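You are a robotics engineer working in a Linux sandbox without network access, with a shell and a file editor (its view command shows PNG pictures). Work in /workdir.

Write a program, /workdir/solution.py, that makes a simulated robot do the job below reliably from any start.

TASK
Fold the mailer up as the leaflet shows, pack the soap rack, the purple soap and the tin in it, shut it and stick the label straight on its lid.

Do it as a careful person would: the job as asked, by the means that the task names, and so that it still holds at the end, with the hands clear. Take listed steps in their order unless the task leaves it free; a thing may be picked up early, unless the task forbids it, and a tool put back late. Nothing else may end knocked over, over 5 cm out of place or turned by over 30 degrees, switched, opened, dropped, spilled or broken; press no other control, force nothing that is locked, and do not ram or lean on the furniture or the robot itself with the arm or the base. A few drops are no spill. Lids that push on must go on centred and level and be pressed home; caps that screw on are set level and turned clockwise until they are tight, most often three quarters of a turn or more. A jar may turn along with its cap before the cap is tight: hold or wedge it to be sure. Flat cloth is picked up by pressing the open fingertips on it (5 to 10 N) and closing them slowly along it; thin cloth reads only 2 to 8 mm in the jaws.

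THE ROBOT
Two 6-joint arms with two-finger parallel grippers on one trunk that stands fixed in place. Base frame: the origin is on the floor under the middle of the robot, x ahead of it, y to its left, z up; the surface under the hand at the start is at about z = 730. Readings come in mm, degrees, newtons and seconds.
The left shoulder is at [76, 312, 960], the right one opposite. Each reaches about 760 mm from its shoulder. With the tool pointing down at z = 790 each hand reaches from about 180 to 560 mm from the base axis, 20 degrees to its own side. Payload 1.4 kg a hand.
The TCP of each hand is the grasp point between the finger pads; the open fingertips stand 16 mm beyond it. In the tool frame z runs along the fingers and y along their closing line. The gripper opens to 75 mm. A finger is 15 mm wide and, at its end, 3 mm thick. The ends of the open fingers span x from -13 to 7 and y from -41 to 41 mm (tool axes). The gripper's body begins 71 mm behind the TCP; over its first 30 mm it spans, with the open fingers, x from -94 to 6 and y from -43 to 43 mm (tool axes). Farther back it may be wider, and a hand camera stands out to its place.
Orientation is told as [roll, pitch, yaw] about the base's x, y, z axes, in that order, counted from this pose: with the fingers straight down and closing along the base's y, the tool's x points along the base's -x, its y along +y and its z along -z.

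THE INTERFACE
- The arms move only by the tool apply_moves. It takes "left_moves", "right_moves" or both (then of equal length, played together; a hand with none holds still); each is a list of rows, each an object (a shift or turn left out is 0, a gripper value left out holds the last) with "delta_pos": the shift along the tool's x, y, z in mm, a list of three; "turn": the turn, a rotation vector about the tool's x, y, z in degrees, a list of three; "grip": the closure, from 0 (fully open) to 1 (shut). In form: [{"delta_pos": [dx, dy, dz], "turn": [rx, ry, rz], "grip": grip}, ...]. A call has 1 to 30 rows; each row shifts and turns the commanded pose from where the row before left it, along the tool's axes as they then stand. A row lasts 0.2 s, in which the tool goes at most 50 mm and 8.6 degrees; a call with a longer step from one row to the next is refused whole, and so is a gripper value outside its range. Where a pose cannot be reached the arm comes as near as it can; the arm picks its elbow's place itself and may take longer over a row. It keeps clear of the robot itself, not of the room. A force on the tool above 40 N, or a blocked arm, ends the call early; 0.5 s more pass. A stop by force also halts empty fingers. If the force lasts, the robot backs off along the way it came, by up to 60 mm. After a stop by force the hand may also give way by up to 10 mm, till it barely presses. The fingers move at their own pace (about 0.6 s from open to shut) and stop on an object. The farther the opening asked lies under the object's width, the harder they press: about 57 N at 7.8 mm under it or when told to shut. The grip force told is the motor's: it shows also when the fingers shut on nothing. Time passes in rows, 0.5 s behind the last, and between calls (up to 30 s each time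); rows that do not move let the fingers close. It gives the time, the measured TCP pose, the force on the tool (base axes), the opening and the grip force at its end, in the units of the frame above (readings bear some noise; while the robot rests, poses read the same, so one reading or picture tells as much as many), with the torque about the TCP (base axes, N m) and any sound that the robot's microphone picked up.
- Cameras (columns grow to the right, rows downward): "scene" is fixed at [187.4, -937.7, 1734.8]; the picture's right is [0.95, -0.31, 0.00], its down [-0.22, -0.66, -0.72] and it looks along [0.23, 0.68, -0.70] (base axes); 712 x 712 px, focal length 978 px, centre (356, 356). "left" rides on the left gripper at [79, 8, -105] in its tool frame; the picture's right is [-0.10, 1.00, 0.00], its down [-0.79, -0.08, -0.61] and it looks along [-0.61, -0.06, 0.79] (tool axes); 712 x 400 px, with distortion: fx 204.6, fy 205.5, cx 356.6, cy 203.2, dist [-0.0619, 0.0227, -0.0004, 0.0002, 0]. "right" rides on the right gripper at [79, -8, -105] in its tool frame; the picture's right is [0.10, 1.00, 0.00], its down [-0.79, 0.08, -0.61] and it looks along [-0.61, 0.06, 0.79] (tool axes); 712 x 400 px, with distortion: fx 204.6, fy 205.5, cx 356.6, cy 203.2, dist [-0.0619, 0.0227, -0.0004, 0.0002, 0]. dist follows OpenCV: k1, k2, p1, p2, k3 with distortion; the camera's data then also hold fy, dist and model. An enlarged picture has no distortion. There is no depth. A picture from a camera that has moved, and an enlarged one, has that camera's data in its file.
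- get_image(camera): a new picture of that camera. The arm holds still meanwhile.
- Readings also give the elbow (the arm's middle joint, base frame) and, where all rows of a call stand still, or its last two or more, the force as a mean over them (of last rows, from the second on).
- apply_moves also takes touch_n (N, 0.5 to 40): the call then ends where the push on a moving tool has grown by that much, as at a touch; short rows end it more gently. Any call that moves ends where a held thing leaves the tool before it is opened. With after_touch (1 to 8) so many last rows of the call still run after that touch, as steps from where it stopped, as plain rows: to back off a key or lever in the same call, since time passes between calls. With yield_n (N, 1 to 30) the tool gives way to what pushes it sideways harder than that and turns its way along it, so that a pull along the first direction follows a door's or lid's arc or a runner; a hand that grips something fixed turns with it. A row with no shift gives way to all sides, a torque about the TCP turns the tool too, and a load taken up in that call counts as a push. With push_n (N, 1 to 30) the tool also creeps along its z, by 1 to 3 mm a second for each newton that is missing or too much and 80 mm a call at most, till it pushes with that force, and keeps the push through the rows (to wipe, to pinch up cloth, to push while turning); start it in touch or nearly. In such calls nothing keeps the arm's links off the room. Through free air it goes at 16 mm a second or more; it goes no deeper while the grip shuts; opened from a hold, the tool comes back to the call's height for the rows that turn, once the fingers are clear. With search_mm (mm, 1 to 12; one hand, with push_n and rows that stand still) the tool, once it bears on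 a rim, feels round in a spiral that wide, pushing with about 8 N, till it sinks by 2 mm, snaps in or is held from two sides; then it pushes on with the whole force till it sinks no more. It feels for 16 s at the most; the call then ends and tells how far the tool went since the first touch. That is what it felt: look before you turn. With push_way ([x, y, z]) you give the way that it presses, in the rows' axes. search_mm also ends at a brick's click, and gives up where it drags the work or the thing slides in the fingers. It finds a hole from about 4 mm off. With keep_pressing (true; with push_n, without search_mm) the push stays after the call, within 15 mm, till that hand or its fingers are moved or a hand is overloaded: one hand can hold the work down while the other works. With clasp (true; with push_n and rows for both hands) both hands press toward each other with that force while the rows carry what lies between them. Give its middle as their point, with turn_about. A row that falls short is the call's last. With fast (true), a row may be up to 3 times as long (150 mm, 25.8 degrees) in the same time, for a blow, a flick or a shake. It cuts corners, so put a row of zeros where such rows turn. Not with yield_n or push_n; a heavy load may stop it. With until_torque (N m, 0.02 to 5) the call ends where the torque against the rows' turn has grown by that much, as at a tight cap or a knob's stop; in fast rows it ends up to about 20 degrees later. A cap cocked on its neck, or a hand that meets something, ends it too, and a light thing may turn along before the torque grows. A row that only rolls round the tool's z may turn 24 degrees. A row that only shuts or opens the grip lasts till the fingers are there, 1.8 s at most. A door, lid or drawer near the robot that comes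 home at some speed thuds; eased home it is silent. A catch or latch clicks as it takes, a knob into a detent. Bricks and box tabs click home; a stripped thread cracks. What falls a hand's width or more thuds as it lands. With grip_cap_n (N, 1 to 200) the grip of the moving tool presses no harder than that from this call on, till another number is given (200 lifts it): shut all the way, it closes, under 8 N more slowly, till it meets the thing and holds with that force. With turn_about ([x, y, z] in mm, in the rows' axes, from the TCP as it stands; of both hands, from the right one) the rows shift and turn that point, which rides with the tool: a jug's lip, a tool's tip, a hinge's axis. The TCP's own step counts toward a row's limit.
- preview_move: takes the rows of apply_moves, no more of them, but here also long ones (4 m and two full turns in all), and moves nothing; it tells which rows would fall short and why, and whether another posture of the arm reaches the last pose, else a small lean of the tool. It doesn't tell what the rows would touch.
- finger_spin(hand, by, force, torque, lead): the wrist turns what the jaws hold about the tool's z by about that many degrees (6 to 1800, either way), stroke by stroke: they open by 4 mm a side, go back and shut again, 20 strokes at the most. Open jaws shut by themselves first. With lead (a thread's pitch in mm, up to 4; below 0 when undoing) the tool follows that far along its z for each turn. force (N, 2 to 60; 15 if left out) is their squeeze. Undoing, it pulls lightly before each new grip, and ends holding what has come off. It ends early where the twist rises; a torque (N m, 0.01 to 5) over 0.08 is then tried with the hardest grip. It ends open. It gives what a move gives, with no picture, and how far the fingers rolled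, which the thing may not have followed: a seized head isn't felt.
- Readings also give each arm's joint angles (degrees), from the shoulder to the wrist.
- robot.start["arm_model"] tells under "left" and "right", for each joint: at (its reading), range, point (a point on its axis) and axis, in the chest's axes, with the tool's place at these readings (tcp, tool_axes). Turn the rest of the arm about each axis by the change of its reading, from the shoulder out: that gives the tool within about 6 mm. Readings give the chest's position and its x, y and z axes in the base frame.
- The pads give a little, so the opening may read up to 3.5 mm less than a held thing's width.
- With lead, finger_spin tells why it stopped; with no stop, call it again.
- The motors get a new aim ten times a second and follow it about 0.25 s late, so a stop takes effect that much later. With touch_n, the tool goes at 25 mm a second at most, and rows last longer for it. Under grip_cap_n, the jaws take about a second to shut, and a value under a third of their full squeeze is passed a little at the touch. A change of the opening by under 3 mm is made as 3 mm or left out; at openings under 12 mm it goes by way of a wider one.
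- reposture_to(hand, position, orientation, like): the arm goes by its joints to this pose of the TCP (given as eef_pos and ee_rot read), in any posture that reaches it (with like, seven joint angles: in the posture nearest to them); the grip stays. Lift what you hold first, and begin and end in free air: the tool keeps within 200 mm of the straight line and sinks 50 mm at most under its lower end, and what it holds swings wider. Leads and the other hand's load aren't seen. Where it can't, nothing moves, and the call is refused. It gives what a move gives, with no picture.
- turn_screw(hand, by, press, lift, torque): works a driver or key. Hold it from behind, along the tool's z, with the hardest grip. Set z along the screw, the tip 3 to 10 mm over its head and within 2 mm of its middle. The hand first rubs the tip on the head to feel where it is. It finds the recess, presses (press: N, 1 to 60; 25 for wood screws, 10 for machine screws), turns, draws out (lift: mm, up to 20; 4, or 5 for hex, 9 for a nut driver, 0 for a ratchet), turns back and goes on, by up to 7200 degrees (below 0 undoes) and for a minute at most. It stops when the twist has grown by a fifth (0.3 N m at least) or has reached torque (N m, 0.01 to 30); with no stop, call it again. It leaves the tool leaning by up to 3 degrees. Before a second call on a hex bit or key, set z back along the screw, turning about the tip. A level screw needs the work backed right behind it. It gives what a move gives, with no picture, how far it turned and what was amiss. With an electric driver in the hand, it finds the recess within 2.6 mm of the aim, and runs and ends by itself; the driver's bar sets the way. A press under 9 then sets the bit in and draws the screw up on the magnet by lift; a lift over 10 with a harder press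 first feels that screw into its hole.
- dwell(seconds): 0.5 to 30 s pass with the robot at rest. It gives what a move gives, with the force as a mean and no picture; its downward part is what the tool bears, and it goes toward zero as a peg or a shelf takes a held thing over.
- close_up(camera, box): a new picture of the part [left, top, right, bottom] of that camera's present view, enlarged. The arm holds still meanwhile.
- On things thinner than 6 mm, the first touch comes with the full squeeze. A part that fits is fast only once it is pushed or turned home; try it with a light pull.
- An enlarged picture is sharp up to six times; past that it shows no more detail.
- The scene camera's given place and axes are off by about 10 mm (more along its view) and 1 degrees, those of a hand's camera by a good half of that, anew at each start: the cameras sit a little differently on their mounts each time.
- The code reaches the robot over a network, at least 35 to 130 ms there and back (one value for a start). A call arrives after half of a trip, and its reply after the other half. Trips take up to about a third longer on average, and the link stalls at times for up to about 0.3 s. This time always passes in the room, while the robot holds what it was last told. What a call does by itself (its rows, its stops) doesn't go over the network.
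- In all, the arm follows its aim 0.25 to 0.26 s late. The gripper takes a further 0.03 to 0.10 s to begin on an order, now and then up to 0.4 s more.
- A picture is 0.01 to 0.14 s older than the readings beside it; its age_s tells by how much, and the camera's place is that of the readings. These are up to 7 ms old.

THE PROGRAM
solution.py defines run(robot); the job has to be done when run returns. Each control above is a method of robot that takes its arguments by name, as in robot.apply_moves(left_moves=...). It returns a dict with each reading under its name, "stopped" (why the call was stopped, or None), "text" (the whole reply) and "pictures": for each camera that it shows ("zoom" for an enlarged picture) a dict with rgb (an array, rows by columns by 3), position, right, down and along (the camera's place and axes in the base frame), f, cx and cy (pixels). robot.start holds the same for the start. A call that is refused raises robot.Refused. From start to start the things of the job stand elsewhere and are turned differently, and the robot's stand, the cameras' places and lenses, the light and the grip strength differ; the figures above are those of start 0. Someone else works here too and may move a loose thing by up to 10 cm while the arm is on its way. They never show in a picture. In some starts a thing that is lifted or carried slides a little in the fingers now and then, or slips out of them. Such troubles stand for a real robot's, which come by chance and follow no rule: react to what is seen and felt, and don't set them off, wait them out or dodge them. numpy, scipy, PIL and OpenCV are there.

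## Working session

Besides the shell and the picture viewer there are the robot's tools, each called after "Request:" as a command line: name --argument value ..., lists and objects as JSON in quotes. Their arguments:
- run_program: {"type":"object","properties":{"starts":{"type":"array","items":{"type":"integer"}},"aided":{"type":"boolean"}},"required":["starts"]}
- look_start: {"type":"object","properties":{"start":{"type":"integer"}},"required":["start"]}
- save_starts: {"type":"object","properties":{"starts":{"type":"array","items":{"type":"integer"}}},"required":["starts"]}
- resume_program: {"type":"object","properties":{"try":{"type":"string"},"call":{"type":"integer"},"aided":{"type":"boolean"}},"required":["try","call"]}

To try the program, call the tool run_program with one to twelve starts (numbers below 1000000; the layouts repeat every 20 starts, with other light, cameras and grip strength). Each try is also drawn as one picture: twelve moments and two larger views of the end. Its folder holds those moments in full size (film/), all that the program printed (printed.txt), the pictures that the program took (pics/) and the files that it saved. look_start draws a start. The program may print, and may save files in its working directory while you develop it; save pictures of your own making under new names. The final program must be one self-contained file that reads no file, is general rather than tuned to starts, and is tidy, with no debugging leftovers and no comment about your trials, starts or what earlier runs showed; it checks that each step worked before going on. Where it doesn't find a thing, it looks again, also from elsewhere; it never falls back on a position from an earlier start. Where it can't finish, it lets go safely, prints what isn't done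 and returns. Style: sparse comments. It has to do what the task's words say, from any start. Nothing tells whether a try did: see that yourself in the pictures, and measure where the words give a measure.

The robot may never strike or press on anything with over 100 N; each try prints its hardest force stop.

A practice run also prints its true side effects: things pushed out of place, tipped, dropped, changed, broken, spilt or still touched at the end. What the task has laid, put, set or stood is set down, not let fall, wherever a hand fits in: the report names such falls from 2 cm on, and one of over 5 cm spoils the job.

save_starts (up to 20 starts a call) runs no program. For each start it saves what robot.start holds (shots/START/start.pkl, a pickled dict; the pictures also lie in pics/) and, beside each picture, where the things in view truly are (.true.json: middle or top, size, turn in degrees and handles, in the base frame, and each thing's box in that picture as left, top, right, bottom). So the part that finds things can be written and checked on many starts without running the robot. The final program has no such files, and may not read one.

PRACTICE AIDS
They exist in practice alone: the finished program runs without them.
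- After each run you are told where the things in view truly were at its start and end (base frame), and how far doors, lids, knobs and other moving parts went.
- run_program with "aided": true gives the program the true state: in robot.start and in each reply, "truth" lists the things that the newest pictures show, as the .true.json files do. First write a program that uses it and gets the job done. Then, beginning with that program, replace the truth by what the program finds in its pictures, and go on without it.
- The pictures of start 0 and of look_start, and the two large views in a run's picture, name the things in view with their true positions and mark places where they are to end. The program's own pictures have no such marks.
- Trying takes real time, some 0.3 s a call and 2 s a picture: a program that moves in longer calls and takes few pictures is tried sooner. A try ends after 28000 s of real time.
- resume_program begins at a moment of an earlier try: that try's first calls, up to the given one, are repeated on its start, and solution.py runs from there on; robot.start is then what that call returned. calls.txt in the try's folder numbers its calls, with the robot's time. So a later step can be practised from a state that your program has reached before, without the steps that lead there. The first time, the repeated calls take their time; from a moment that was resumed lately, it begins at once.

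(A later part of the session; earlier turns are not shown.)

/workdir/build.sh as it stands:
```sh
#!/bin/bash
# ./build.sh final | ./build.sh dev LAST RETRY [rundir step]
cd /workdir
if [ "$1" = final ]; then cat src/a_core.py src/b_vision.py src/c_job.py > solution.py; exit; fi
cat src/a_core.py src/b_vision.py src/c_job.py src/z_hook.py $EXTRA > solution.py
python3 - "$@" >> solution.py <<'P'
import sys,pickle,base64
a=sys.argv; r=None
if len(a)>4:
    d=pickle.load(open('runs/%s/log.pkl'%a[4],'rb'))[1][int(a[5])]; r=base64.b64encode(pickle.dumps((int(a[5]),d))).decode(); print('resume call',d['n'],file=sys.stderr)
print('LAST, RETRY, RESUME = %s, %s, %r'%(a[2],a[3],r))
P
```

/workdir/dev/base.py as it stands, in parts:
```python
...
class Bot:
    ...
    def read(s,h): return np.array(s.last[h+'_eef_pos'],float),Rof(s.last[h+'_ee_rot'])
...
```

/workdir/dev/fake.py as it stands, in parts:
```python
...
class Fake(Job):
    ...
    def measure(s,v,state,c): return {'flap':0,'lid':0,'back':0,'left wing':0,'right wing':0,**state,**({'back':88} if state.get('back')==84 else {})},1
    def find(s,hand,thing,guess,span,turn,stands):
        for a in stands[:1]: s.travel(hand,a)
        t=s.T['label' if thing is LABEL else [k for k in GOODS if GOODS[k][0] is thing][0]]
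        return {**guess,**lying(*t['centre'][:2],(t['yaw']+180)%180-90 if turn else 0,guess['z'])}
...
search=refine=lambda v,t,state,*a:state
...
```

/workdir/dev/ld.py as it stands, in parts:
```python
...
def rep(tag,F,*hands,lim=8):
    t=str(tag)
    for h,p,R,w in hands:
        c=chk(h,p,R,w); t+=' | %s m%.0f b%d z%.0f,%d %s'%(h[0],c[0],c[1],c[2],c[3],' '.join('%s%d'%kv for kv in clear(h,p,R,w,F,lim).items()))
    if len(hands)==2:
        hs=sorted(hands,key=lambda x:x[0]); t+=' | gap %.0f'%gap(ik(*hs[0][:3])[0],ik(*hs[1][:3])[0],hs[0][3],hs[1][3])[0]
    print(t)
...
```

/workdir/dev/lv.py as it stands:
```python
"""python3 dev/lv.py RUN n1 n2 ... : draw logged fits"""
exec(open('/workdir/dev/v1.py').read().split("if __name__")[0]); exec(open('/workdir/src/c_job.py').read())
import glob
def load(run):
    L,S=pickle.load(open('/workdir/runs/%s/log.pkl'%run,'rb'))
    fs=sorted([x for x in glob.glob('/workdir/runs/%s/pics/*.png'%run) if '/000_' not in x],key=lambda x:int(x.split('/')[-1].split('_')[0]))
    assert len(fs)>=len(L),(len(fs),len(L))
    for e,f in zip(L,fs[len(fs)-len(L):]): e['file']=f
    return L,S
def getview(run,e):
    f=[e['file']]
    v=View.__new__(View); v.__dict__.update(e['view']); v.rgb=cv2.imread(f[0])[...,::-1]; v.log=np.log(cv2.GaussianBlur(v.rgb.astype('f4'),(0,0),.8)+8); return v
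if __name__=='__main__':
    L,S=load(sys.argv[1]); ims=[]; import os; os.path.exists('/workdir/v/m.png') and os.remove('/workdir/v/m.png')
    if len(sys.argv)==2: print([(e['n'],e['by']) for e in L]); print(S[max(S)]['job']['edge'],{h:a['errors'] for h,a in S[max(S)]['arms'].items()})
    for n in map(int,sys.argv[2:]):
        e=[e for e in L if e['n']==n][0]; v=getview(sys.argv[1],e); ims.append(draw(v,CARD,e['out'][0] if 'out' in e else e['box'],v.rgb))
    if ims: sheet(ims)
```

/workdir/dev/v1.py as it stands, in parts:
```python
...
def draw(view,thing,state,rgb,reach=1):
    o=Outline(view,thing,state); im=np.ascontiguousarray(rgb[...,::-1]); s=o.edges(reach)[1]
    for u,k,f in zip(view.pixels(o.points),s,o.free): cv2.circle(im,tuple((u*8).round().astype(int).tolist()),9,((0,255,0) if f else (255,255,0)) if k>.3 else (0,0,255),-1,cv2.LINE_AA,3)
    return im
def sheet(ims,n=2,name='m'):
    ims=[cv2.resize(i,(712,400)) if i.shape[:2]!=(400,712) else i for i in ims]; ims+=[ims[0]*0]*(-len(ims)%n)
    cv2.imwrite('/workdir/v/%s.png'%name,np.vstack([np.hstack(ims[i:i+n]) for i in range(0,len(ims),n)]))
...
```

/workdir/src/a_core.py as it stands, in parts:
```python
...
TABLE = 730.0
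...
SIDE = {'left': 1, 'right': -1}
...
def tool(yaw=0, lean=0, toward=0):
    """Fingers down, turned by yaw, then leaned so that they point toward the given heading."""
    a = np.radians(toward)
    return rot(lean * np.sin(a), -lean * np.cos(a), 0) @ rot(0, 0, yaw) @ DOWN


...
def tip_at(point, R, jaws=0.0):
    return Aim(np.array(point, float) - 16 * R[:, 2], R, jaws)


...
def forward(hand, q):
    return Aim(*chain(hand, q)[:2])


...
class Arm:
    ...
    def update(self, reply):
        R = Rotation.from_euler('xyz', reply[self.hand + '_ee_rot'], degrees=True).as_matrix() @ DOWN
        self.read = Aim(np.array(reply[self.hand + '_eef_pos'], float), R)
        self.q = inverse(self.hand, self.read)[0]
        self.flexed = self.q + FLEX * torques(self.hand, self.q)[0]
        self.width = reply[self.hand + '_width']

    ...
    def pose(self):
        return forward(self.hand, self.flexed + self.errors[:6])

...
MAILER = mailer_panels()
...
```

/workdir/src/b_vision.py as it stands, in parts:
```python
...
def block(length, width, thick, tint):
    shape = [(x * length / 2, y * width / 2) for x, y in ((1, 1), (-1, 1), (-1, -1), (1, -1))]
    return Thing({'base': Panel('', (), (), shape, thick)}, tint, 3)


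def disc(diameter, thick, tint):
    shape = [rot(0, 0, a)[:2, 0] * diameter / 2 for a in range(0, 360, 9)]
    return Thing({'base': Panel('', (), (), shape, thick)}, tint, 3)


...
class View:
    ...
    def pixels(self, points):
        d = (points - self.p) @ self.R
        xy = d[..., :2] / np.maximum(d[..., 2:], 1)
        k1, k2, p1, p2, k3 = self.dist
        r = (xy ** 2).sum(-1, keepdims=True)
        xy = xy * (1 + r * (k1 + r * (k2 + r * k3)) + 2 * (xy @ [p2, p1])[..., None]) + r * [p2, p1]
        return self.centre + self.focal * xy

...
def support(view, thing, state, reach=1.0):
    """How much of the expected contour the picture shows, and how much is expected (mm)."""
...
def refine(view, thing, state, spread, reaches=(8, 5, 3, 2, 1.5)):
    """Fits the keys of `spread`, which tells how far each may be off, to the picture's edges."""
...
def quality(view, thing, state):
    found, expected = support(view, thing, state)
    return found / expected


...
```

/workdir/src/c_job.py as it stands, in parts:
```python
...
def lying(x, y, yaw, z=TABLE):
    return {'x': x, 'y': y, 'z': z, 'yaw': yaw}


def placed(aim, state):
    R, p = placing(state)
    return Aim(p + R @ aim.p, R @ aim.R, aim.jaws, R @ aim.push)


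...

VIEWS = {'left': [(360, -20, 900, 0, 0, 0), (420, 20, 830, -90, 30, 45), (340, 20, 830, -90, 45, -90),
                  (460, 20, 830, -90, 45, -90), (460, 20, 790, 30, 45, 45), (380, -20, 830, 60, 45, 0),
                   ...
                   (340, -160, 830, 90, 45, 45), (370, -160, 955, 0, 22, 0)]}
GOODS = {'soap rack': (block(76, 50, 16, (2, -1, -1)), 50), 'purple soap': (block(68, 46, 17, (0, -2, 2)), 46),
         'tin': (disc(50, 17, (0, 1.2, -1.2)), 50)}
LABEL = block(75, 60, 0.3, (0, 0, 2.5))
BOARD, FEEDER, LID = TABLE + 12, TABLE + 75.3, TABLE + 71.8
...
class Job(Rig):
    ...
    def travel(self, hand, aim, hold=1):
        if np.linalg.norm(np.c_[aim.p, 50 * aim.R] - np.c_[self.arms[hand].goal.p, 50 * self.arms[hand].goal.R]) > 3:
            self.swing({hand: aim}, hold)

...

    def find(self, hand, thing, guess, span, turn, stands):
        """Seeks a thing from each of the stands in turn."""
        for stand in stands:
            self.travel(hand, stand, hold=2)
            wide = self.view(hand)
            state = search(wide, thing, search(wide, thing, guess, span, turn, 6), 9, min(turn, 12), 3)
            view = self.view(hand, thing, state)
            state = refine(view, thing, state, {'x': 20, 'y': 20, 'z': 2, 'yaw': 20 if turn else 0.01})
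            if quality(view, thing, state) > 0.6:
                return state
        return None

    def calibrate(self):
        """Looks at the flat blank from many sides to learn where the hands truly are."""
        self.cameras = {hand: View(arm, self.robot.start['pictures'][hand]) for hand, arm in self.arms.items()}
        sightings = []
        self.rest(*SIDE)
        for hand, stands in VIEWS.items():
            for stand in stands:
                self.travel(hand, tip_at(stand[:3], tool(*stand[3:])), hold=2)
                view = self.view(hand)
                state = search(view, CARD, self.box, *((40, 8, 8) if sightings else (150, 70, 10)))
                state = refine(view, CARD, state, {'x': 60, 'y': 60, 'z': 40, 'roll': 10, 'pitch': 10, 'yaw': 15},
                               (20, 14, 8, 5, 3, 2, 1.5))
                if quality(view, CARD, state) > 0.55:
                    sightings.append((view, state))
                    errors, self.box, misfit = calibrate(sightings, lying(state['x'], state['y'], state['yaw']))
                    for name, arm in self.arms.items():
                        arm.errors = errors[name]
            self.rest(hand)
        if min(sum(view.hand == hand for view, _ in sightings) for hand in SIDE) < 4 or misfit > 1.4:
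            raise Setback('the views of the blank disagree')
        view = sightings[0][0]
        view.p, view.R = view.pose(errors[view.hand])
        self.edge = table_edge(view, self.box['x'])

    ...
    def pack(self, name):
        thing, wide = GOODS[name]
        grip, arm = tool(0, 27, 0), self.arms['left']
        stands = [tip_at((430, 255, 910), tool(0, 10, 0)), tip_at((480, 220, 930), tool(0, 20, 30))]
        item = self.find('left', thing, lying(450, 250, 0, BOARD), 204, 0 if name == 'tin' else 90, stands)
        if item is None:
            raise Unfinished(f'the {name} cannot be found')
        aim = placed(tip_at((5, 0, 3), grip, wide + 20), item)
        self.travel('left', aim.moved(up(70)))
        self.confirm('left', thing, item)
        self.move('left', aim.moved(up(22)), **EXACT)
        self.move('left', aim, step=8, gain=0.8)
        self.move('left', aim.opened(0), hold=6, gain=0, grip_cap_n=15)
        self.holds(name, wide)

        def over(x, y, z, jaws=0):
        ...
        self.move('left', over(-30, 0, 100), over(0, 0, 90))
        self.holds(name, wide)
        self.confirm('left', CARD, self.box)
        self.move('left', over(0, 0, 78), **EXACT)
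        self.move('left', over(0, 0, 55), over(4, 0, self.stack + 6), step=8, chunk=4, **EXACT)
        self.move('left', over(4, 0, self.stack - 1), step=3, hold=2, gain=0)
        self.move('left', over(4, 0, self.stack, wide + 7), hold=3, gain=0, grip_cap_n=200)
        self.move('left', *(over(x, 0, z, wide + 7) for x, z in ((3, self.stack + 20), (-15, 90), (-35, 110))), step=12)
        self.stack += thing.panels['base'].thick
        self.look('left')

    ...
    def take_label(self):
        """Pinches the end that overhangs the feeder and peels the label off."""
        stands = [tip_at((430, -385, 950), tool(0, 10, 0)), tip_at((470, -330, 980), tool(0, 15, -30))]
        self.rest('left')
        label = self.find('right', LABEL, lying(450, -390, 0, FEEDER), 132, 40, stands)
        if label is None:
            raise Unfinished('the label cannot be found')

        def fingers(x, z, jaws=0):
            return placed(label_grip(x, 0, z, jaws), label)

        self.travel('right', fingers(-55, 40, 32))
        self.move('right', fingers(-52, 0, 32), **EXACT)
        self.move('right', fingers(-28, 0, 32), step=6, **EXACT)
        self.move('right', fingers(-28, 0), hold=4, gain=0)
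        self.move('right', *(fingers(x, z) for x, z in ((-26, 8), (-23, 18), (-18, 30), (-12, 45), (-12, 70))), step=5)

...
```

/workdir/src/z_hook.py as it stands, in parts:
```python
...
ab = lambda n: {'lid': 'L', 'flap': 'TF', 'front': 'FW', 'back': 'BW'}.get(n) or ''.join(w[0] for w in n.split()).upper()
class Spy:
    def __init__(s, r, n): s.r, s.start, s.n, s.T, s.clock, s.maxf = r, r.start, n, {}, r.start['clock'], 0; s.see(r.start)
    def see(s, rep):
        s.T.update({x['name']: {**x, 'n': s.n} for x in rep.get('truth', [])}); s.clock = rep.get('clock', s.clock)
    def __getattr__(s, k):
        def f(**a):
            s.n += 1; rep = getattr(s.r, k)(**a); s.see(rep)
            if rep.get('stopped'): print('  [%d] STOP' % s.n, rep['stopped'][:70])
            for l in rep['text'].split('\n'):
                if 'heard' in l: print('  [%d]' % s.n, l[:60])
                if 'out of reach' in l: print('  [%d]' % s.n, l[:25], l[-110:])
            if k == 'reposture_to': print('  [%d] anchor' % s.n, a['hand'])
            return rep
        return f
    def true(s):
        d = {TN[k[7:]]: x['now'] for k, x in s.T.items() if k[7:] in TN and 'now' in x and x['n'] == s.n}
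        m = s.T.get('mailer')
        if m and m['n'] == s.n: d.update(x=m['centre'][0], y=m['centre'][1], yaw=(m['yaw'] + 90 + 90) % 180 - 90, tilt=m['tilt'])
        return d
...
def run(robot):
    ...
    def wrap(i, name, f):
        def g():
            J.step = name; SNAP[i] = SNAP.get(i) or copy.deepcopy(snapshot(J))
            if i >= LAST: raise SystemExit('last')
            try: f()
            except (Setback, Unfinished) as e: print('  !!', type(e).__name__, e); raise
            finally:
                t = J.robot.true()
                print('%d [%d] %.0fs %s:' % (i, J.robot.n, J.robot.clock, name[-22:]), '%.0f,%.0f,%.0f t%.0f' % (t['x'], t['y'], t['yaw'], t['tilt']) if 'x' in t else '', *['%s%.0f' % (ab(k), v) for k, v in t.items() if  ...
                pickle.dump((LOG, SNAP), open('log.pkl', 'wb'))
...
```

View /workdir/runs/069_start1/film.png

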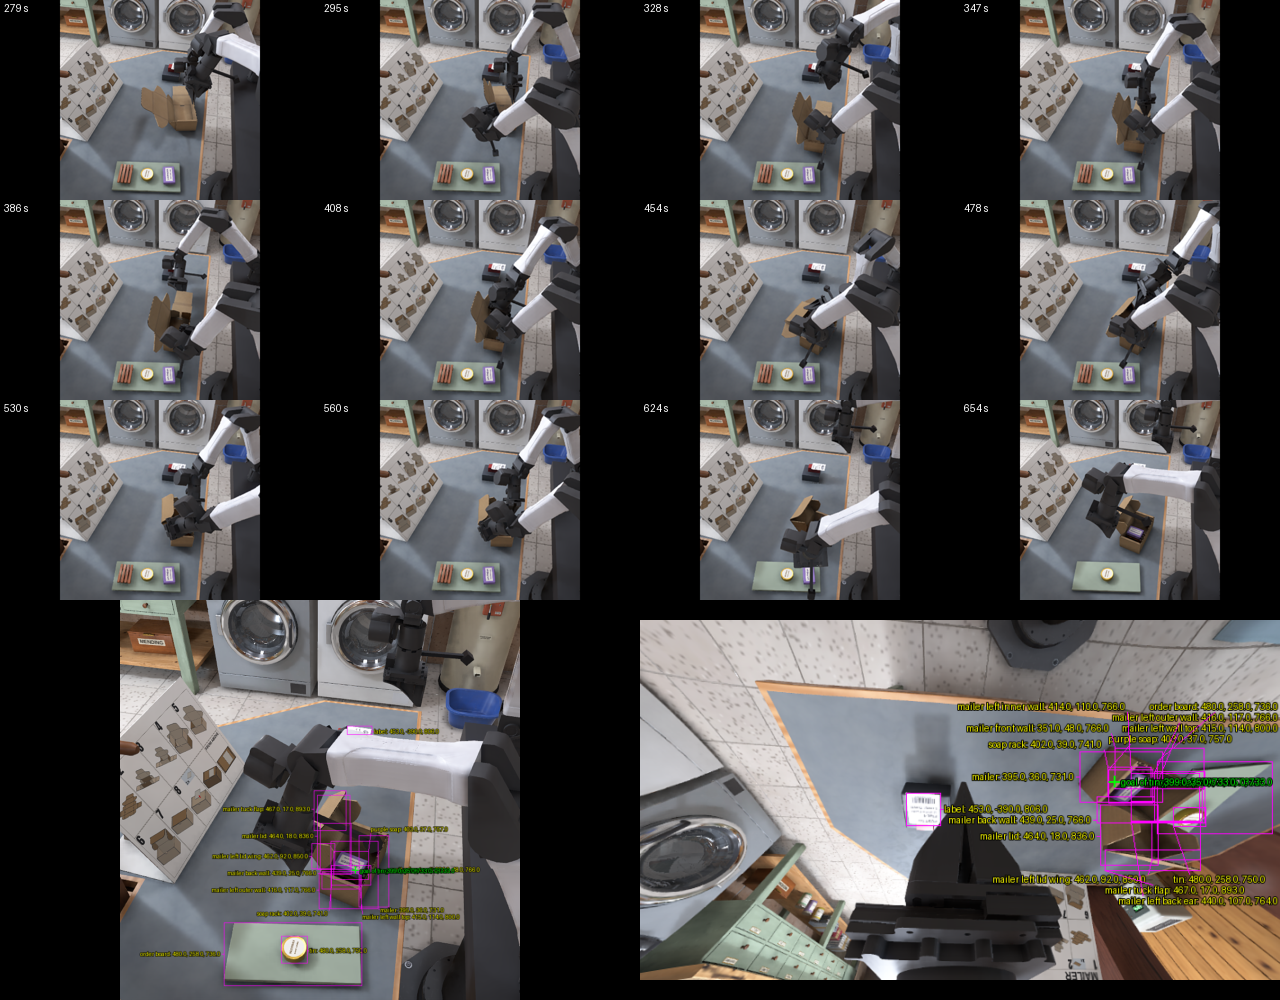

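```bash
cd /workdir && cat > dev/q5.py <<'P'
exec(open('/workdir/dev/lv.py').read().split("if __name__=='__main__':\n    L,S")[0])
L,S=load('069_start1'); ims=[]
for e in L:
    if e['by']=='find' and e['n'] in (367,368,370,371,417,418,420,421):
        v=getview('069_start1',e); th=GOODS['tin' if e['n']>400 else 'soap rack'][0]
        st=e['state'] or lying(477,262,0,BOARD)
        if e['state']: st=refine(v,th,st,{'x': 20, 'y': 20, 'z': 2, 'yaw': 20})
        print(e['n'],e['state'],quality(v,th,st))
        ims.append(draw(v,th,st,v.rgb))
sheet(ims)
P
python3 dev/q5.py
```

```text
367 None 0.15029573764536686
368 {'x': np.float64(564.0), 'y': np.float64(277.0), 'z': 742.0, 'yaw': np.float64(94.0)} 0.5060405958059995
370 None 0.12185936117058319
371 {'x': np.float64(564.0), 'y': np.float64(280.0), 'z': 742.0, 'yaw': np.float64(-84.0)} 0.630044371729387
417 None 0.42680721450289016
418 {'x': np.float64(480.0), 'y': np.float64(262.0), 'z': 742.0, 'yaw': np.float64(0.0)} 0.4648230248541824
420 None 0.5066025072930239
421 {'x': np.float64(480.0), 'y': np.float64(265.0), 'z': 742.0, 'yaw': np.float64(0.0)} 0.5436736981566814
```

View /workdir/v/m.png

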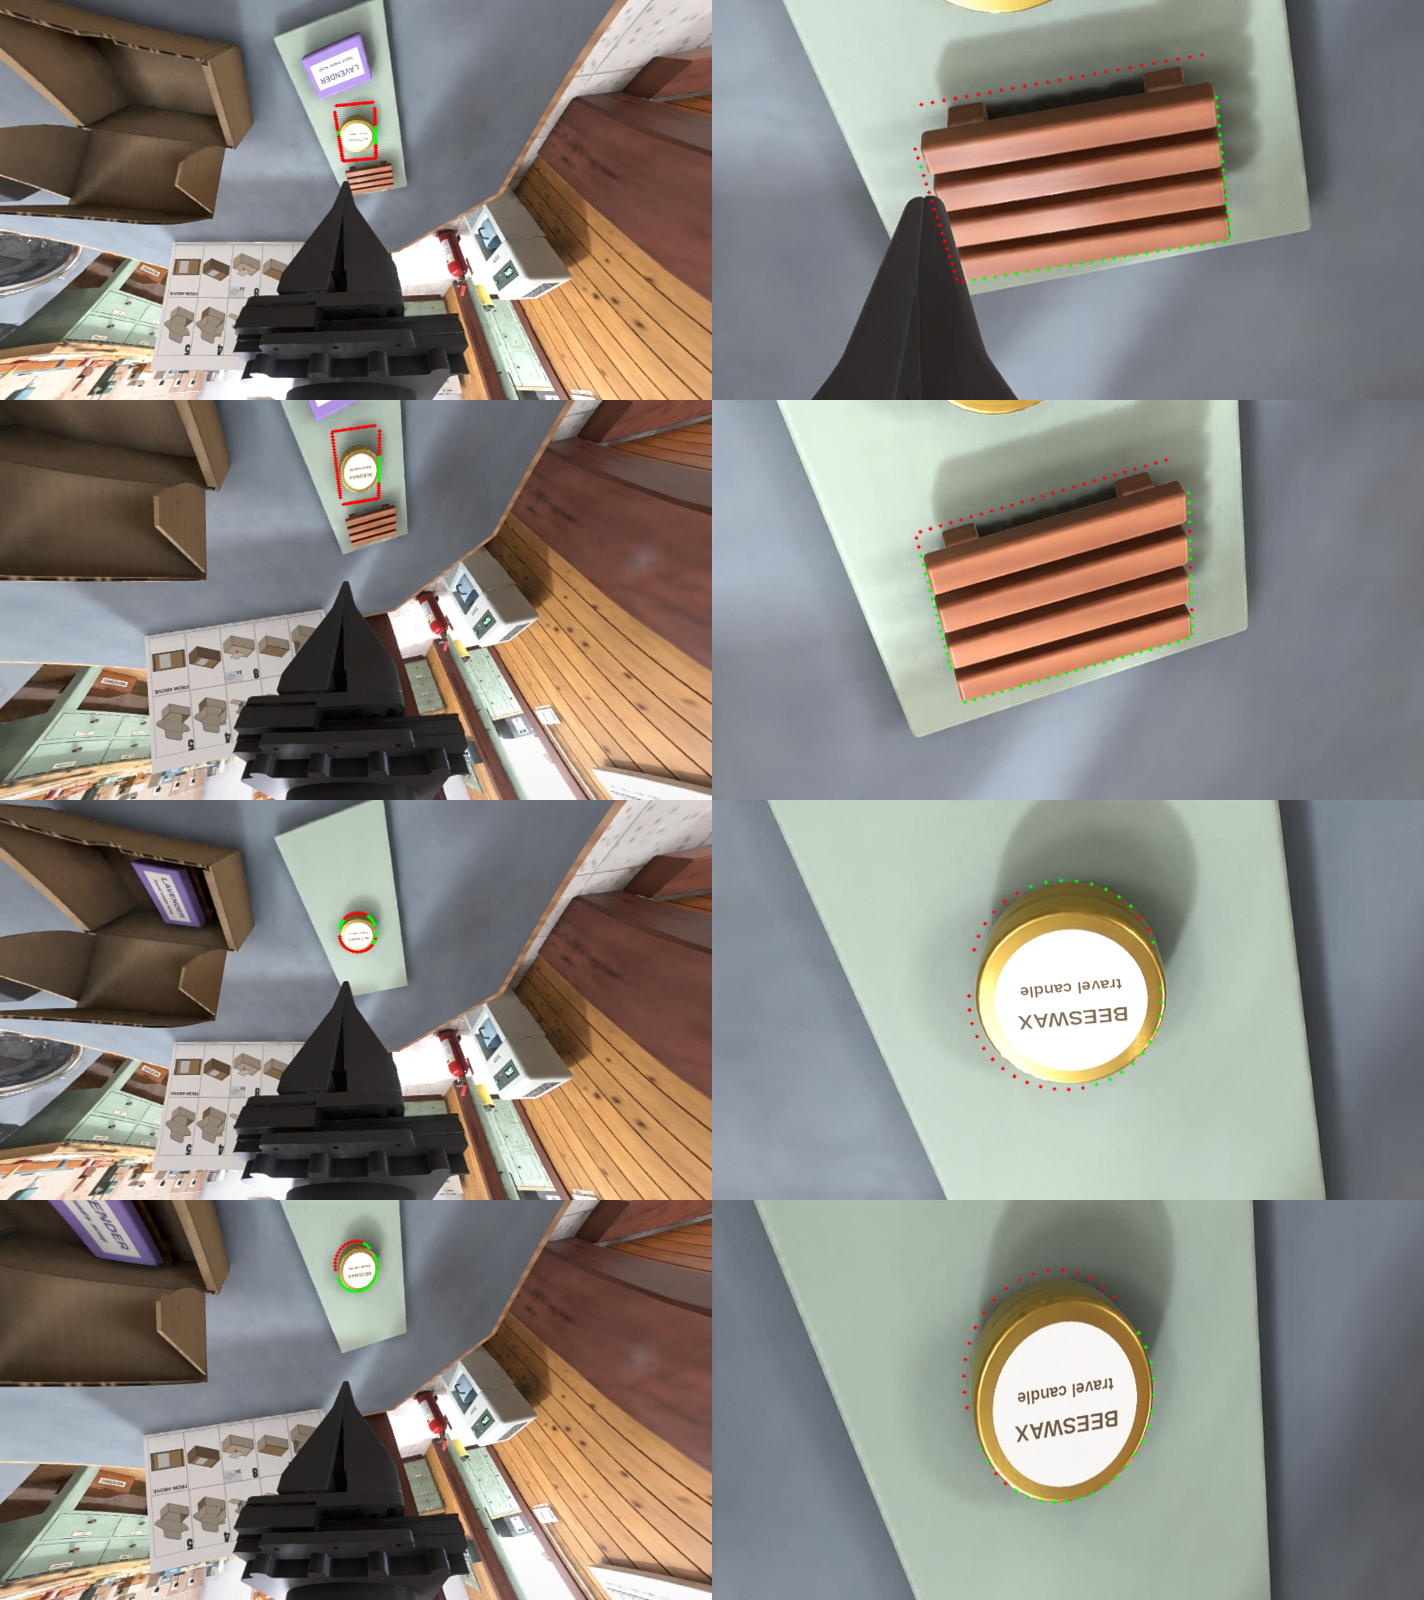

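```bash
cd /workdir && cat > dev/q5.py <<'P'
exec(open('/workdir/dev/lv.py').read().split("if __name__=='__main__':\n    L,S")[0])
L,S=load('069_start1'); ims=[]
E={e['n']:e for e in L}
for n in (418,421):
    v=getview('069_start1',E[n]); out=[]
    for d in (46,47,48,49,50):
        for h in (15,16,17):
            th=disc(d,h,GOODS['tin'][0].tint); st=refine(v,th,E[n]['state'],{'x': 20, 'y': 20, 'z': .2}); out.append((round(support(v,th,st,.4)[0]/support(v,th,st)[1],2),d,h,round(st['x'],1),round(st['y'],1)))
    print(sorted(out)[::-1][:4])
for n in (368,371):
    v=getview('069_start1',E[n]); out=[]
    for l,w in ((76,50),(75,49),(74,48),(76,48),(75,50),(74,50)):
        for h in (4,6,8,10):
            th=block(l,w,h,GOODS['soap rack'][0].tint); st=refine(v,th,{**E[n]['state'],'z':758-h},{'x': 20, 'y': 20, 'z': .2,'yaw':20}); out.append((round(support(v,th,st,.4)[0]/support(v,th,st)[1],2),l,w,h,round(st['x'],1),round(st['y'],1)))
    print(sorted(out)[::-1][:4])
for n in (395,):
    v=getview('069_start1',E[n]); out=[]
    for l,w in ((68,46),(67,45),(66,44),(69,47)):
        for h in (15,17):
            th=block(l,w,h,GOODS['purple soap'][0].tint); st=refine(v,th,{**E[n]['state']},{'x': 20, 'y': 20, 'z': .2,'yaw':20}); out.append((round(support(v,th,st,.4)[0]/support(v,th,st)[1],2),l,w,h,round(st['x'],1),round(st['y'],1)))
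    print(sorted(out)[::-1][:4])
import json
for t in json.load(open('shots/1/pics/000_scene.true.json'))['things']:
    if 'mailer' not in t['name']: print(t)
err={h:a['errors'] for h,a in S[max(S)]['arms'].items()}
L0,_=load('065_start1')
for h in SIDE:
    e=[e for e in L0 if e['view']['hand']==h and e['by']=='calibrate'][0]; v=getview('065_start1',e)
    v.p,v.R=v.pose(err[h]); tcp=forward(h,v.joints+err[h][:6])
    im=cv2.resize(v.rgb[150:250,290:468,::-1],None,fx=4,fy=4,interpolation=cv2.INTER_CUBIC)
    for E_,col in ((err[h],(0,255,0)),(np.r_[err[h][:6],np.zeros(6)],(0,0,255))):
        v.p,v.R=v.pose(E_)
        for q in [(7.5,s*2.2,15.5) for s in (-1,1)]+[(-4,s*2.2,15.5) for s in (-1,1)]+[(7.5,s*8,-12) for s in (-1,1)]:
            u=(v.pixels(tcp.p+tcp.R@q)+.5-[290,150])*4; cv2.circle(im,tuple(u.astype(int).tolist()),3,col,-1)
    ims.append(im)
sheet(ims)
P
python3 dev/q5.py
```

```text
[(np.float64(0.66), 48, 17, np.float64(477.3), np.float64(262.0)), (np.float64(0.64), 48, 16, np.float64(477.5), np.float64(262.3)), (np.float64(0.64), 47, 17, np.float64(477.1), np.float64(262.6)), (np.float64(0.62), 48, 15, np.float64(477.7), np.float64(262.5))]
[(np.float64(0.87), 48, 15, np.float64(478.8), np.float64(264.7)), (np.float64(0.85), 48, 16, np.float64(478.4), np.float64(264.4)), (np.float64(0.83), 48, 17, np.float64(478.0), np.float64(264.3)), (np.float64(0.83), 47, 17, np.float64(478.4), np.float64(264.3))]
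[(np.float64(0.84), 74, 50, 4, np.float64(557.7), np.float64(277.0)), (np.float64(0.83), 74, 48, 6, np.float64(558.6), np.float64(277.2)), (np.float64(0.78), 75, 50, 4, np.float64(557.8), np.float64(276.6)), (np.float64(0.78), 75, 49, 6, np.float64(558.4), np.float64(276.8))]
[(np.float64(0.87), 75, 49, 6, np.float64(560.2), np.float64(277.6)), (np.float64(0.86), 75, 50, 4, np.float64(559.6), np.float64(277.5)), (np.float64(0.85), 74, 48, 8, np.float64(560.8), np.float64(277.5)), (np.float64(0.84), 74, 50, 4, np.float64(559.7), np.float64(277.3))]
[(np.float64(1.0), 67, 45, 15, np.float64(394.5), np.float64(248.0)), (np.float64(1.0), 66, 44, 17, np.float64(394.2), np.float64(248.2)), (np.float64(0.97), 66, 44, 15, np.float64(394.7), np.float64(248.1)), (np.float64(0.95), 67, 45, 17, np.float64(394.1), np.float64(248.1))]
{'name': 'soap rack', 'centre': [564.0, 272.0, 750.0], 'size': [76.0, 50.0, 16.0], 'yaw': -83.0, 'tilt': 0, 'foot_top_z': [742.0, 758.0], 'box': [203, 584, 261, 654]}
{'name': 'purple soap', 'centre': [397.0, 243.0, 750.0], 'size': [68.0, 46.0, 17.0], 'yaw': -76.0, 'tilt': 0, 'foot_top_z': [742.0, 759.0], 'box': [365, 592, 411, 657]}
{'name': 'tin', 'centre': [480.0, 258.0, 750.0], 'size': [50.0, 50.0, 17.0], 'yaw': -90.0, 'tilt': 0, 'foot_top_z': [742.0, 759.0], 'box': [287, 598, 333, 646]}
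{'name': 'label', 'centre': [453.0, -390.0, 806.0], 'size': [60.0, 75.0, 0.0], 'yaw': -90.0, 'tilt': 0, 'foot_top_z': [805.0, 806.0], 'box': [396, 224, 444, 252]}
```

View /workdir/v/m.png

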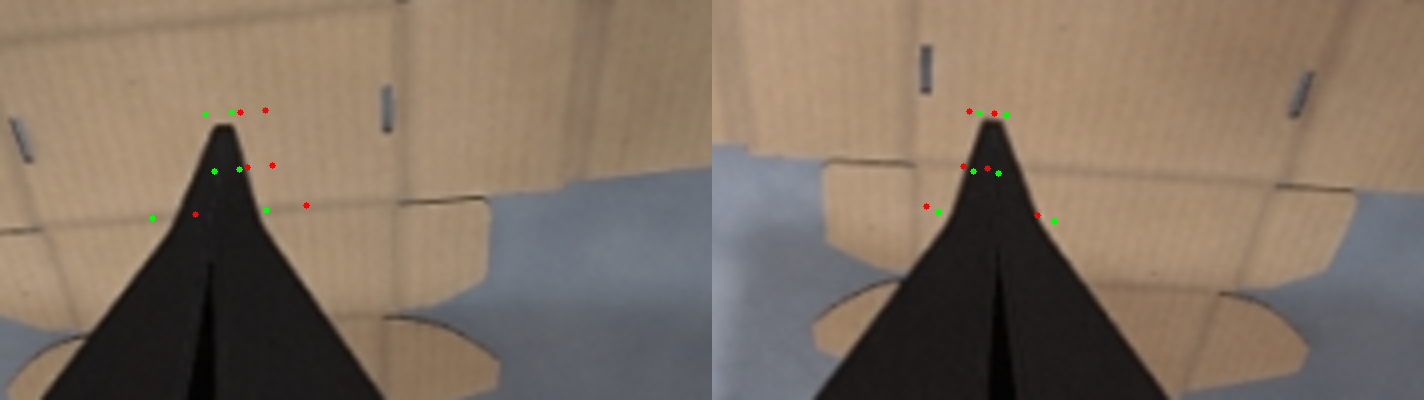

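```bash
cd /workdir && python3 - <<'P'
p='src/c_job.py'; s=open(p).read()
s=s.replace("""GOODS = {'soap rack': (block(76, 50, 16, (2, -1, -1)), 50), 'purple soap': (block(68, 46, 17, (0, -2, 2)), 46),
         'tin': (disc(50, 17, (0, 1.2, -1.2)), 50)}
""","""GOODS = {'soap rack': Item(block(75, 49, 6, (2, -1, -1)), 50, 16),
         'purple soap': Item(block(67, 45, 16, (0, -2, 2)), 46, 17),
         'tin': Item(disc(48, 16, (0, 1.2, -1.2)), 49, 17)}
""")
s=s.replace("""VIEWS = {'left'""","""class Item(NamedTuple):
    top: Thing
    width: float
    height: float

    @property
    def feet(self):
        return self.height - self.top.panels['base'].thick


VIEWS = {'left'""")
old=s[s.index("    def find(self"):s.index("    def calibrate(self)")]
new='''    def find(self, hand, thing, guess, span, turn, stands, heights):
        """Seeks a thing from each of the stands in turn; it may lie at any of the heights."""
        spread = {'x': 20, 'y': 20, 'z': 1, 'yaw': 20 if turn else 0.01}
        for stand in stands:
            self.travel(hand, stand, hold=2)
            wide = self.view(hand)
            rough = search(wide, thing, {**guess, 'z': heights[0]}, span, turn, 6)
            rough = [search(wide, thing, {**rough, 'z': z}, 18, min(turn, 12), 3) for z in heights]
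            view = self.view(hand, thing, rough[0])
            state = max((refine(view, thing, state, spread) for state in rough), key=lambda fit: quality(view, thing, fit))
            if quality(view, thing, state) > 0.6:
                return state
        return None

'''
s=s.replace(old,new)
s=s.replace("""        thing, wide = GOODS[name]
""","""        thing, wide, height = good = GOODS[name]
""")
s=s.replace("""stands = [tip_at((430, 255, 910), tool(0, 10, 0)), tip_at((480, 220, 930), tool(0, 20, 30))]
        item = self.find('left', thing, lying(450, 250, 0, BOARD), 204, 0 if name == 'tin' else 90, stands)""",
"""stands = [tip_at((430, 255, 910), tool(0, 10, 0), 75), tip_at((480, 220, 930), tool(0, 20, 30), 75)]
        item = self.find('left', thing, lying(450, 250, 0), 204, 0 if name == 'tin' else 90, stands,
                         (BOARD + good.feet, TABLE + good.feet))""")
s=s.replace("aim = placed(tip_at((5, 0, 3), grip, wide + 20), item)","item['yaw'] = (item['yaw'] + 90) % 180 - 90\n        aim = placed(tip_at((5, 0, 3 - good.feet), grip, wide + 20), item)")
s=s.replace("self.stack += thing.panels['base'].thick","self.stack += height")
s=s.replace("lying(450, -390, 0, FEEDER), 132, 40, stands)","lying(450, -390, 0), 132, 40, stands, [FEEDER])")
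s=s.replace("stands = [tip_at((430, -385, 950), tool(0, 10, 0)), tip_at((470, -330, 980), tool(0, 15, -30))]","stands = [tip_at((430, -385, 950), tool(0, 10, 0), 75), tip_at((470, -330, 980), tool(0, 15, -30), 75)]")
open(p,'w').write(s)
p='src/z_hook.py'; s=open(p).read()
s=s.replace("""            return rep
        return f""","""            if s.i in TRACE and k == 'apply_moves':
                t = s.true(); print('   .%d' % s.n, sys._getframe(4).f_lineno if sys._getframe(3).f_code.co_name in ('move', 'swing') else sys._getframe(3).f_lineno, '%.0f,%.0f,%.0f t%.0f' % (t['x'], t['y'], t['yaw'], t['tilt']) if 'x' in t else '',
                    *['%s%.0f' % (ab(k), v) for k, v in t.items() if k in MAILER and abs(v) > 4 and abs(v - 90) > 6], *['%s%s w%.1f' % (h[0], (a.__class__.pose.fget(upd(a, rep)).p - a.goal.p).round(), rep[h + '_width']) for h, a in s.J.arms.items() if h + '_moves' in a_keys],
                    *['%s%s' % (n[:3], x['centre']) for n, x in s.T.items() if n in (*GOODS, 'label') and x['n'] == s.n and s.i >= 25])
            return rep
        return f""").replace("s.n += 1; rep =","a_keys = list(a); s.n += 1; rep =")
s=s.replace("class Spy:","TRACE = ()\ndef upd(a, rep): a.update(rep); return a\nclass Spy:\n    i = -1")
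s=s.replace("J.step = name;","J.step = name; J.robot.i = i; J.robot.J = J;")
open(p,'w').write(s)
P
sed -i "s/print('LAST, RETRY, RESUME = %s, %s, %r'%(a\[2\],a\[3\],r))/import os; print('LAST, RETRY, RESUME = %s, %s, %r'%(a[2],a[3],r)); print('TRACE = [%s]'%os.environ.get('TRACE',''))/" build.sh
sed -i 's/def find(s,hand,thing,guess,span,turn,stands):/def find(s,hand,thing,guess,span,turn,stands,heights):/; s/guess\[.z.\])}/heights[0])}/' dev/fake.py
grep -n "yaw" dev/fake.py | tail -3; grep -n "def pack" -A12 src/c_job.py; python3 -c "
import json
print([[t['yaw'] for t in json.load(open(f'shots/{k}/pics/000_scene.true.json'))['things'] if t['name'] in ('soap rack','purple soap','label')] for k in range(20)])"
```

```text
18:    t=T['label']; M=rot(0,0,t['yaw']+90); OBST+=[('FEED',np.array([*t['centre'][:2],775]),M,np.array([40,32,31])),('FEED',np.array([*t['centre'][:2],755])+M@[35,0,0],M,np.array([55,50,25]))]
55:        return {**guess,**lying(*t['centre'][:2],(t['yaw']+180)%180-90 if turn else 0,heights[0])}
57:        m=s.T['mailer']; s.box=lying(*m['centre'][:2],m['yaw']+90); s.edge=(273,0); s.rest(*SIDE)
481:    def pack(self, name):
482-        thing, wide, height = good = GOODS[name]
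483-        grip, arm = tool(0, 27, 0), self.arms['left']
484-        stands = [tip_at((430, 255, 910), tool(0, 10, 0), 75), tip_at((480, 220, 930), tool(0, 20, 30), 75)]
485-        item = self.find('left', thing, lying(450, 250, 0), 204, 0 if name == 'tin' else 90, stands,
486-                         (BOARD + good.feet, TABLE + good.feet))
487-        if item is None:
488-            raise Unfinished(f'the {name} cannot be found')
489-        item['yaw'] = (item['yaw'] + 90) % 180 - 90
490-        aim = placed(tip_at((5, 0, 3 - good.feet), grip, wide + 20), item)
491-        self.travel('left', aim.moved(up(70)))
492-        self.confirm('left', thing, item)
493-        self.move('left', aim.moved(up(22)), **EXACT)
[[-101.0, -94.0, -87.0], [-83.0, -76.0, -90.0], [-105.0, -98.0, -90.0], [-92.0, -85.0, -94.0], [-93.0, -86.0, -97.0], [-93.0, -86.0, -88.0], [-96.0, -89.0, -94.0], [-97.0, -90.0, -88.0], [-88.0, -81.0, -100.0], [-82.0, -75.0, -90.0], [-96.0, -89.0, -90.0], [-89.0, -82.0, -90.0], [-94.0, -87.0, -90.0], [-98.0, -91.0, -82.0], [-90.0, -83.0, -90.0], [-97.0, -90.0, -90.0], [-86.0, -79.0, -88.0], [-93.0, -86.0, -90.0], [-92.0, -85.0, -102.0], [-93.0, -86.0, -77.0]]
```

```bash
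cd /workdir && sed -i "s/item\['yaw'\] = (item\['yaw'\] + 90) % 180 - 90/item['yaw'] = (item['yaw'] + 150) % 180 - 150/" src/c_job.py && sed -i "s/(t\['yaw'\]+180)%180-90 if turn else 0/t['yaw']+90*(thing is LABEL) if turn else 0/" dev/fake.py && python3 dev/fake.py 1 'range(25,28)' 1 2 9 | grep -v "BOARD"; python3 dev/fake.py 1 'range(25,28)' 2 | grep BOARD; TRACE=20,28,29,30,31 ./build.sh dev 99 0 069_start1 27
```

```text
1 time 546.6
2 time 549.2
9 time 545.8000000000001
2 pack:493 l  n2 m16 b293 z34,105 g499 {} {'BOARD': 6}
2 pack:494 l  n3 m16 b293 z12,83 g509 {} {'BOARD': 0}
2 pack:495 l  n1 m16 b311 z12,83 g513 {} {'BOARD': 0}
2 pack:501 l  n4 m16 b311 z27,98 g494 {} {'BOARD': 0}
2 pack:493 l  n2 m18 b133 z34,105 g509 {} {'BOARD': 6}
2 pack:494 l  n3 m18 b133 z12,83 g518 {} {'BOARD': 0}
2 pack:495 l  n1 m18 b149 z12,83 g527 {} {'BOARD': 0}
2 pack:501 l  n4 m18 b149 z27,98 g509 {} {'BOARD': 0}
2 pack:493 l  n2 m53 b131 z34,105 g492 {} {'BOARD': 6}
2 pack:494 l  n3 m52 b131 z12,83 g493 {} {'BOARD': 0}
2 pack:495 l  n1 m52 b131 z12,83 g494 {} {'BOARD': 0}
2 pack:501 l  n4 m53 b131 z27,98 g492 {} {'BOARD': 0}resume call 415
```

Request:
resume_program --try "069_start1" --call 415 --aided true

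```text
start 1: the program ran to its end; ended at 659 s after 8 calls; force stops 0; side effects: none; picture: runs/070_start1/film.png
truly, at the start (base frame, mm): mailer middle [452.0, -55.0, 731.0], turned -89.0 degrees; soap rack middle [564.0, 272.0, 750.0], turned -83.0 degrees; mailer inside top [456.0, -55.0, 733.0], turned -89.0 degrees; purple soap middle [397.0, 243.0, 750.0], turned -76.0 degrees; tin middle [480.0, 258.0, 750.0], turned -90.0 degrees; label middle [453.0, -390.0, 806.0], turned -90.0 degrees; mailer right front ear middle [375.0, -157.0, 731.0], turned to -0.0 degrees (shut 90.0, open 0.0); mailer front wall middle [372.0, -57.0, 731.0], turned to -0.0 degrees (shut 90.0, open 0.0); mailer right outer wall middle [454.0, -173.0, 731.0], turned to -0.0 degrees (shut 90.0, open 0.0); mailer right wall top middle [455.0, -211.0, 731.0], turned to -0.0 degrees (shut 90.0, open 0.0); mailer left front ear middle [371.0, 43.0, 731.0], turned to -0.0 degrees (shut 90.0, open 0.0); mailer right inner wall middle [456.0, -248.0, 731.0], turned to -0.0 degrees (shut 90.0, open 0.0); mailer right back ear middle [532.0, -154.0, 731.0], turned to 0.0 degrees (shut 90.0, open 0.0); mailer back wall middle [532.0, -54.0, 731.0], turned to -0.0 degrees (shut 90.0, open 0.0); mailer left outer wall middle [449.0, 63.0, 731.0], turned to -0.0 degrees (shut 90.0, open 0.0); mailer left wall top middle [449.0, 100.0, 731.0], turned to 0.0 degrees (shut 90.0, open 0.0)
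truly, at the end (base frame, mm): mailer middle [395.0, 36.0, 731.0], turned -105.0 degrees; soap rack middle [402.0, 39.0, 741.0], turned -15.0 degrees; purple soap middle [403.0, 37.0, 757.0], turned -15.0 degrees; tin middle [395.0, 261.0, 750.0], turned -87.0 degrees; label middle [453.0, -390.0, 806.0], turned -90.0 degrees; order board middle [480.0, 258.0, 736.0], turned -80.0 degrees; mailer left outer wall middle [416.0, 117.0, 766.0], turned to 89.6 degrees (shut 90.0, open 0.0); mailer left back ear middle [440.0, 107.0, 764.0], turned to 89.4 degrees (shut 90.0, open 0.0); mailer left inner wall middle [414.0, 110.0, 766.0], turned to 85.0 degrees (shut 90.0, open 0.0); mailer left wall top middle [415.0, 114.0, 800.0], turned to 94.4 degrees (shut 90.0, open 0.0); mailer left front ear middle [390.0, 120.0, 765.0], turned to 89.4 degrees (shut 90.0, open 0.0); mailer left lid wing middle [462.0, 92.0, 850.0], turned to 93.2 degrees (shut 90.0, open 0.0); mailer back wall middle [439.0, 25.0, 766.0], turned to 89.6 degrees (shut 90.0, open 0.0); mailer front wall middle [351.0, 48.0, 766.0], turned to 89.3 degrees (shut 90.0, open 0.0); mailer lid middle [464.0, 18.0, 836.0], turned to -35.3 degrees (shut 90.0, open 0.0); mailer tuck flap middle [467.0, 17.0, 893.0], turned to 81.8 degrees (shut 90.0, open 0.0)
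truly, parts that move: mailer right front ear turns from 90 (shut) to 0 (open) degrees: -0 at the start, -1.1 to 142.7 on the way, 89.4 at the end; mailer front wall turns from 90 (shut) to 0 (open) degrees: -0 at the start, -0 to 91.1 on the way, 89.3 at the end; mailer right outer wall turns from 90 (shut) to 0 (open) degrees: -0 at the start, -0 to 90.3 on the way, 89.6 at the end; mailer right wall top turns from 90 (shut) to 0 (open) degrees: -0 at the start, -0 to 99.4 on the way, 94.7 at the end; mailer left front ear turns from 90 (shut) to 0 (open) degrees: -0 at the start, -0 to 89.4 on the way, 89.4 at the end; mailer right inner wall turns from 90 (shut) to 0 (open) degrees: -0 at the start, -0 to 100.1 on the way, 84.7 at the end; mailer right back ear turns from 90 (shut) to 0 (open) degrees: 0 at the start, -1.2 to 148.3 on the way, 89.4 at the end; mailer back wall turns from 90 (shut) to 0 (open) degrees: -0 at the start, -0 to 91.1 on the way, 89.6 at the end
  found [477.2 262.6 743.   -0. ] ([480.0, 258.0, 750.0], 0.0)
  !! Setback the tin is not in the fingers
27 [423] 659s packing the tin: 395,36,-15 t0 LW93 LT94 L-35 LI85
END the tin is not in the fingers
```

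```bash
cd /workdir && cat > dev/q6.py <<'P'
exec(open('/workdir/dev/lv.py').read().split("if __name__=='__main__':\n    L,S")[0])
L,S=load('070_start1'); ims=[]
for e in L:
    v=getview('070_start1',e); print(e['n'],e['by'],e['T']['tin']); ims.append(draw(v,GOODS['tin'].top,lying(477.2,262.6,0,743),v.rgb))
sheet(ims)
P
python3 dev/q6.py
```

```text
Traceback (most recent call last):
  File "/workdir/dev/q6.py", line 4, in <module>
    v=getview('070_start1',e); print(e['n'],e['by'],e['T']['tin']); ims.append(draw(v,GOODS['tin'].top,lying(477.2,262.6,0,743),v.rgb))
                                                    ~^^^^^
KeyError: 'T'
```

View /workdir/v/m.png

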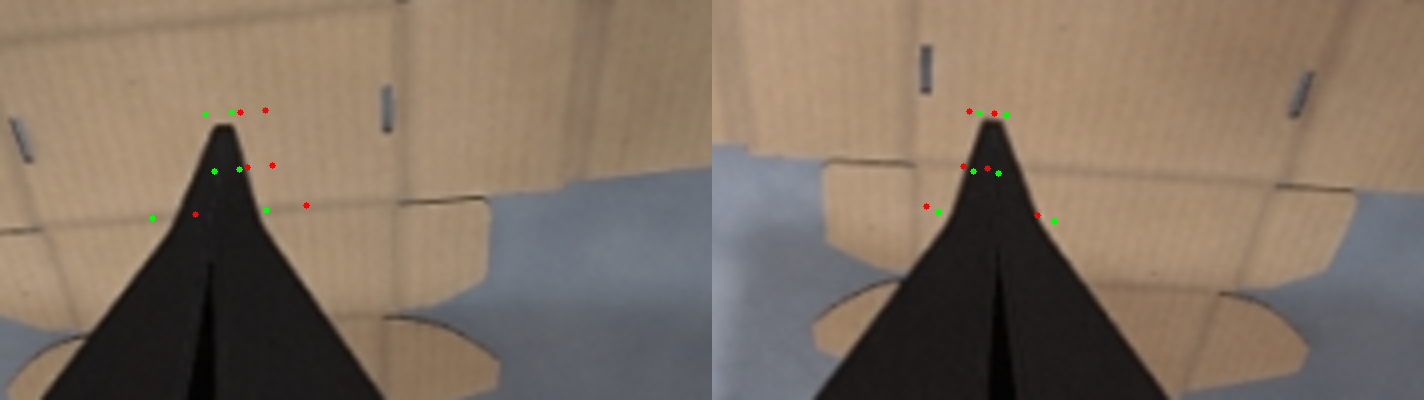

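```bash
cd /workdir && sed -i "s/e\['T'\]\['tin'\]/v.T['tin']/" dev/q6.py && python3 dev/q6.py; tail -9 runs/070_start1/calls.txt
```

```text
417 find {'name': 'tin', 'centre': [480.0, 258.0, 750.0], 'size': [50.0, 50.0, 17.0], 'yaw': -90.0, 'tilt': 0, 'foot_top_z': [742.0, 759.0], 'n': 417}
418 find {'name': 'tin', 'centre': [480.0, 258.0, 750.0], 'size': [50.0, 50.0, 17.0], 'yaw': -90.0, 'tilt': 0, 'foot_top_z': [742.0, 759.0], 'n': 418}
420 confirm {'name': 'tin', 'centre': [480.0, 258.0, 750.0], 'size': [50.0, 50.0, 17.0], 'yaw': -90.0, 'tilt': 0, 'foot_top_z': [742.0, 759.0], 'n': 420}
415 650.9 s close_up
416 652.7 s apply_moves
417 652.7 s get_image
418 652.8 s close_up
419 654.4 s apply_moves
420 654.5 s get_image
421 655.6 s apply_moves
422 657.0 s apply_moves
423 659.0 s apply_moves
```

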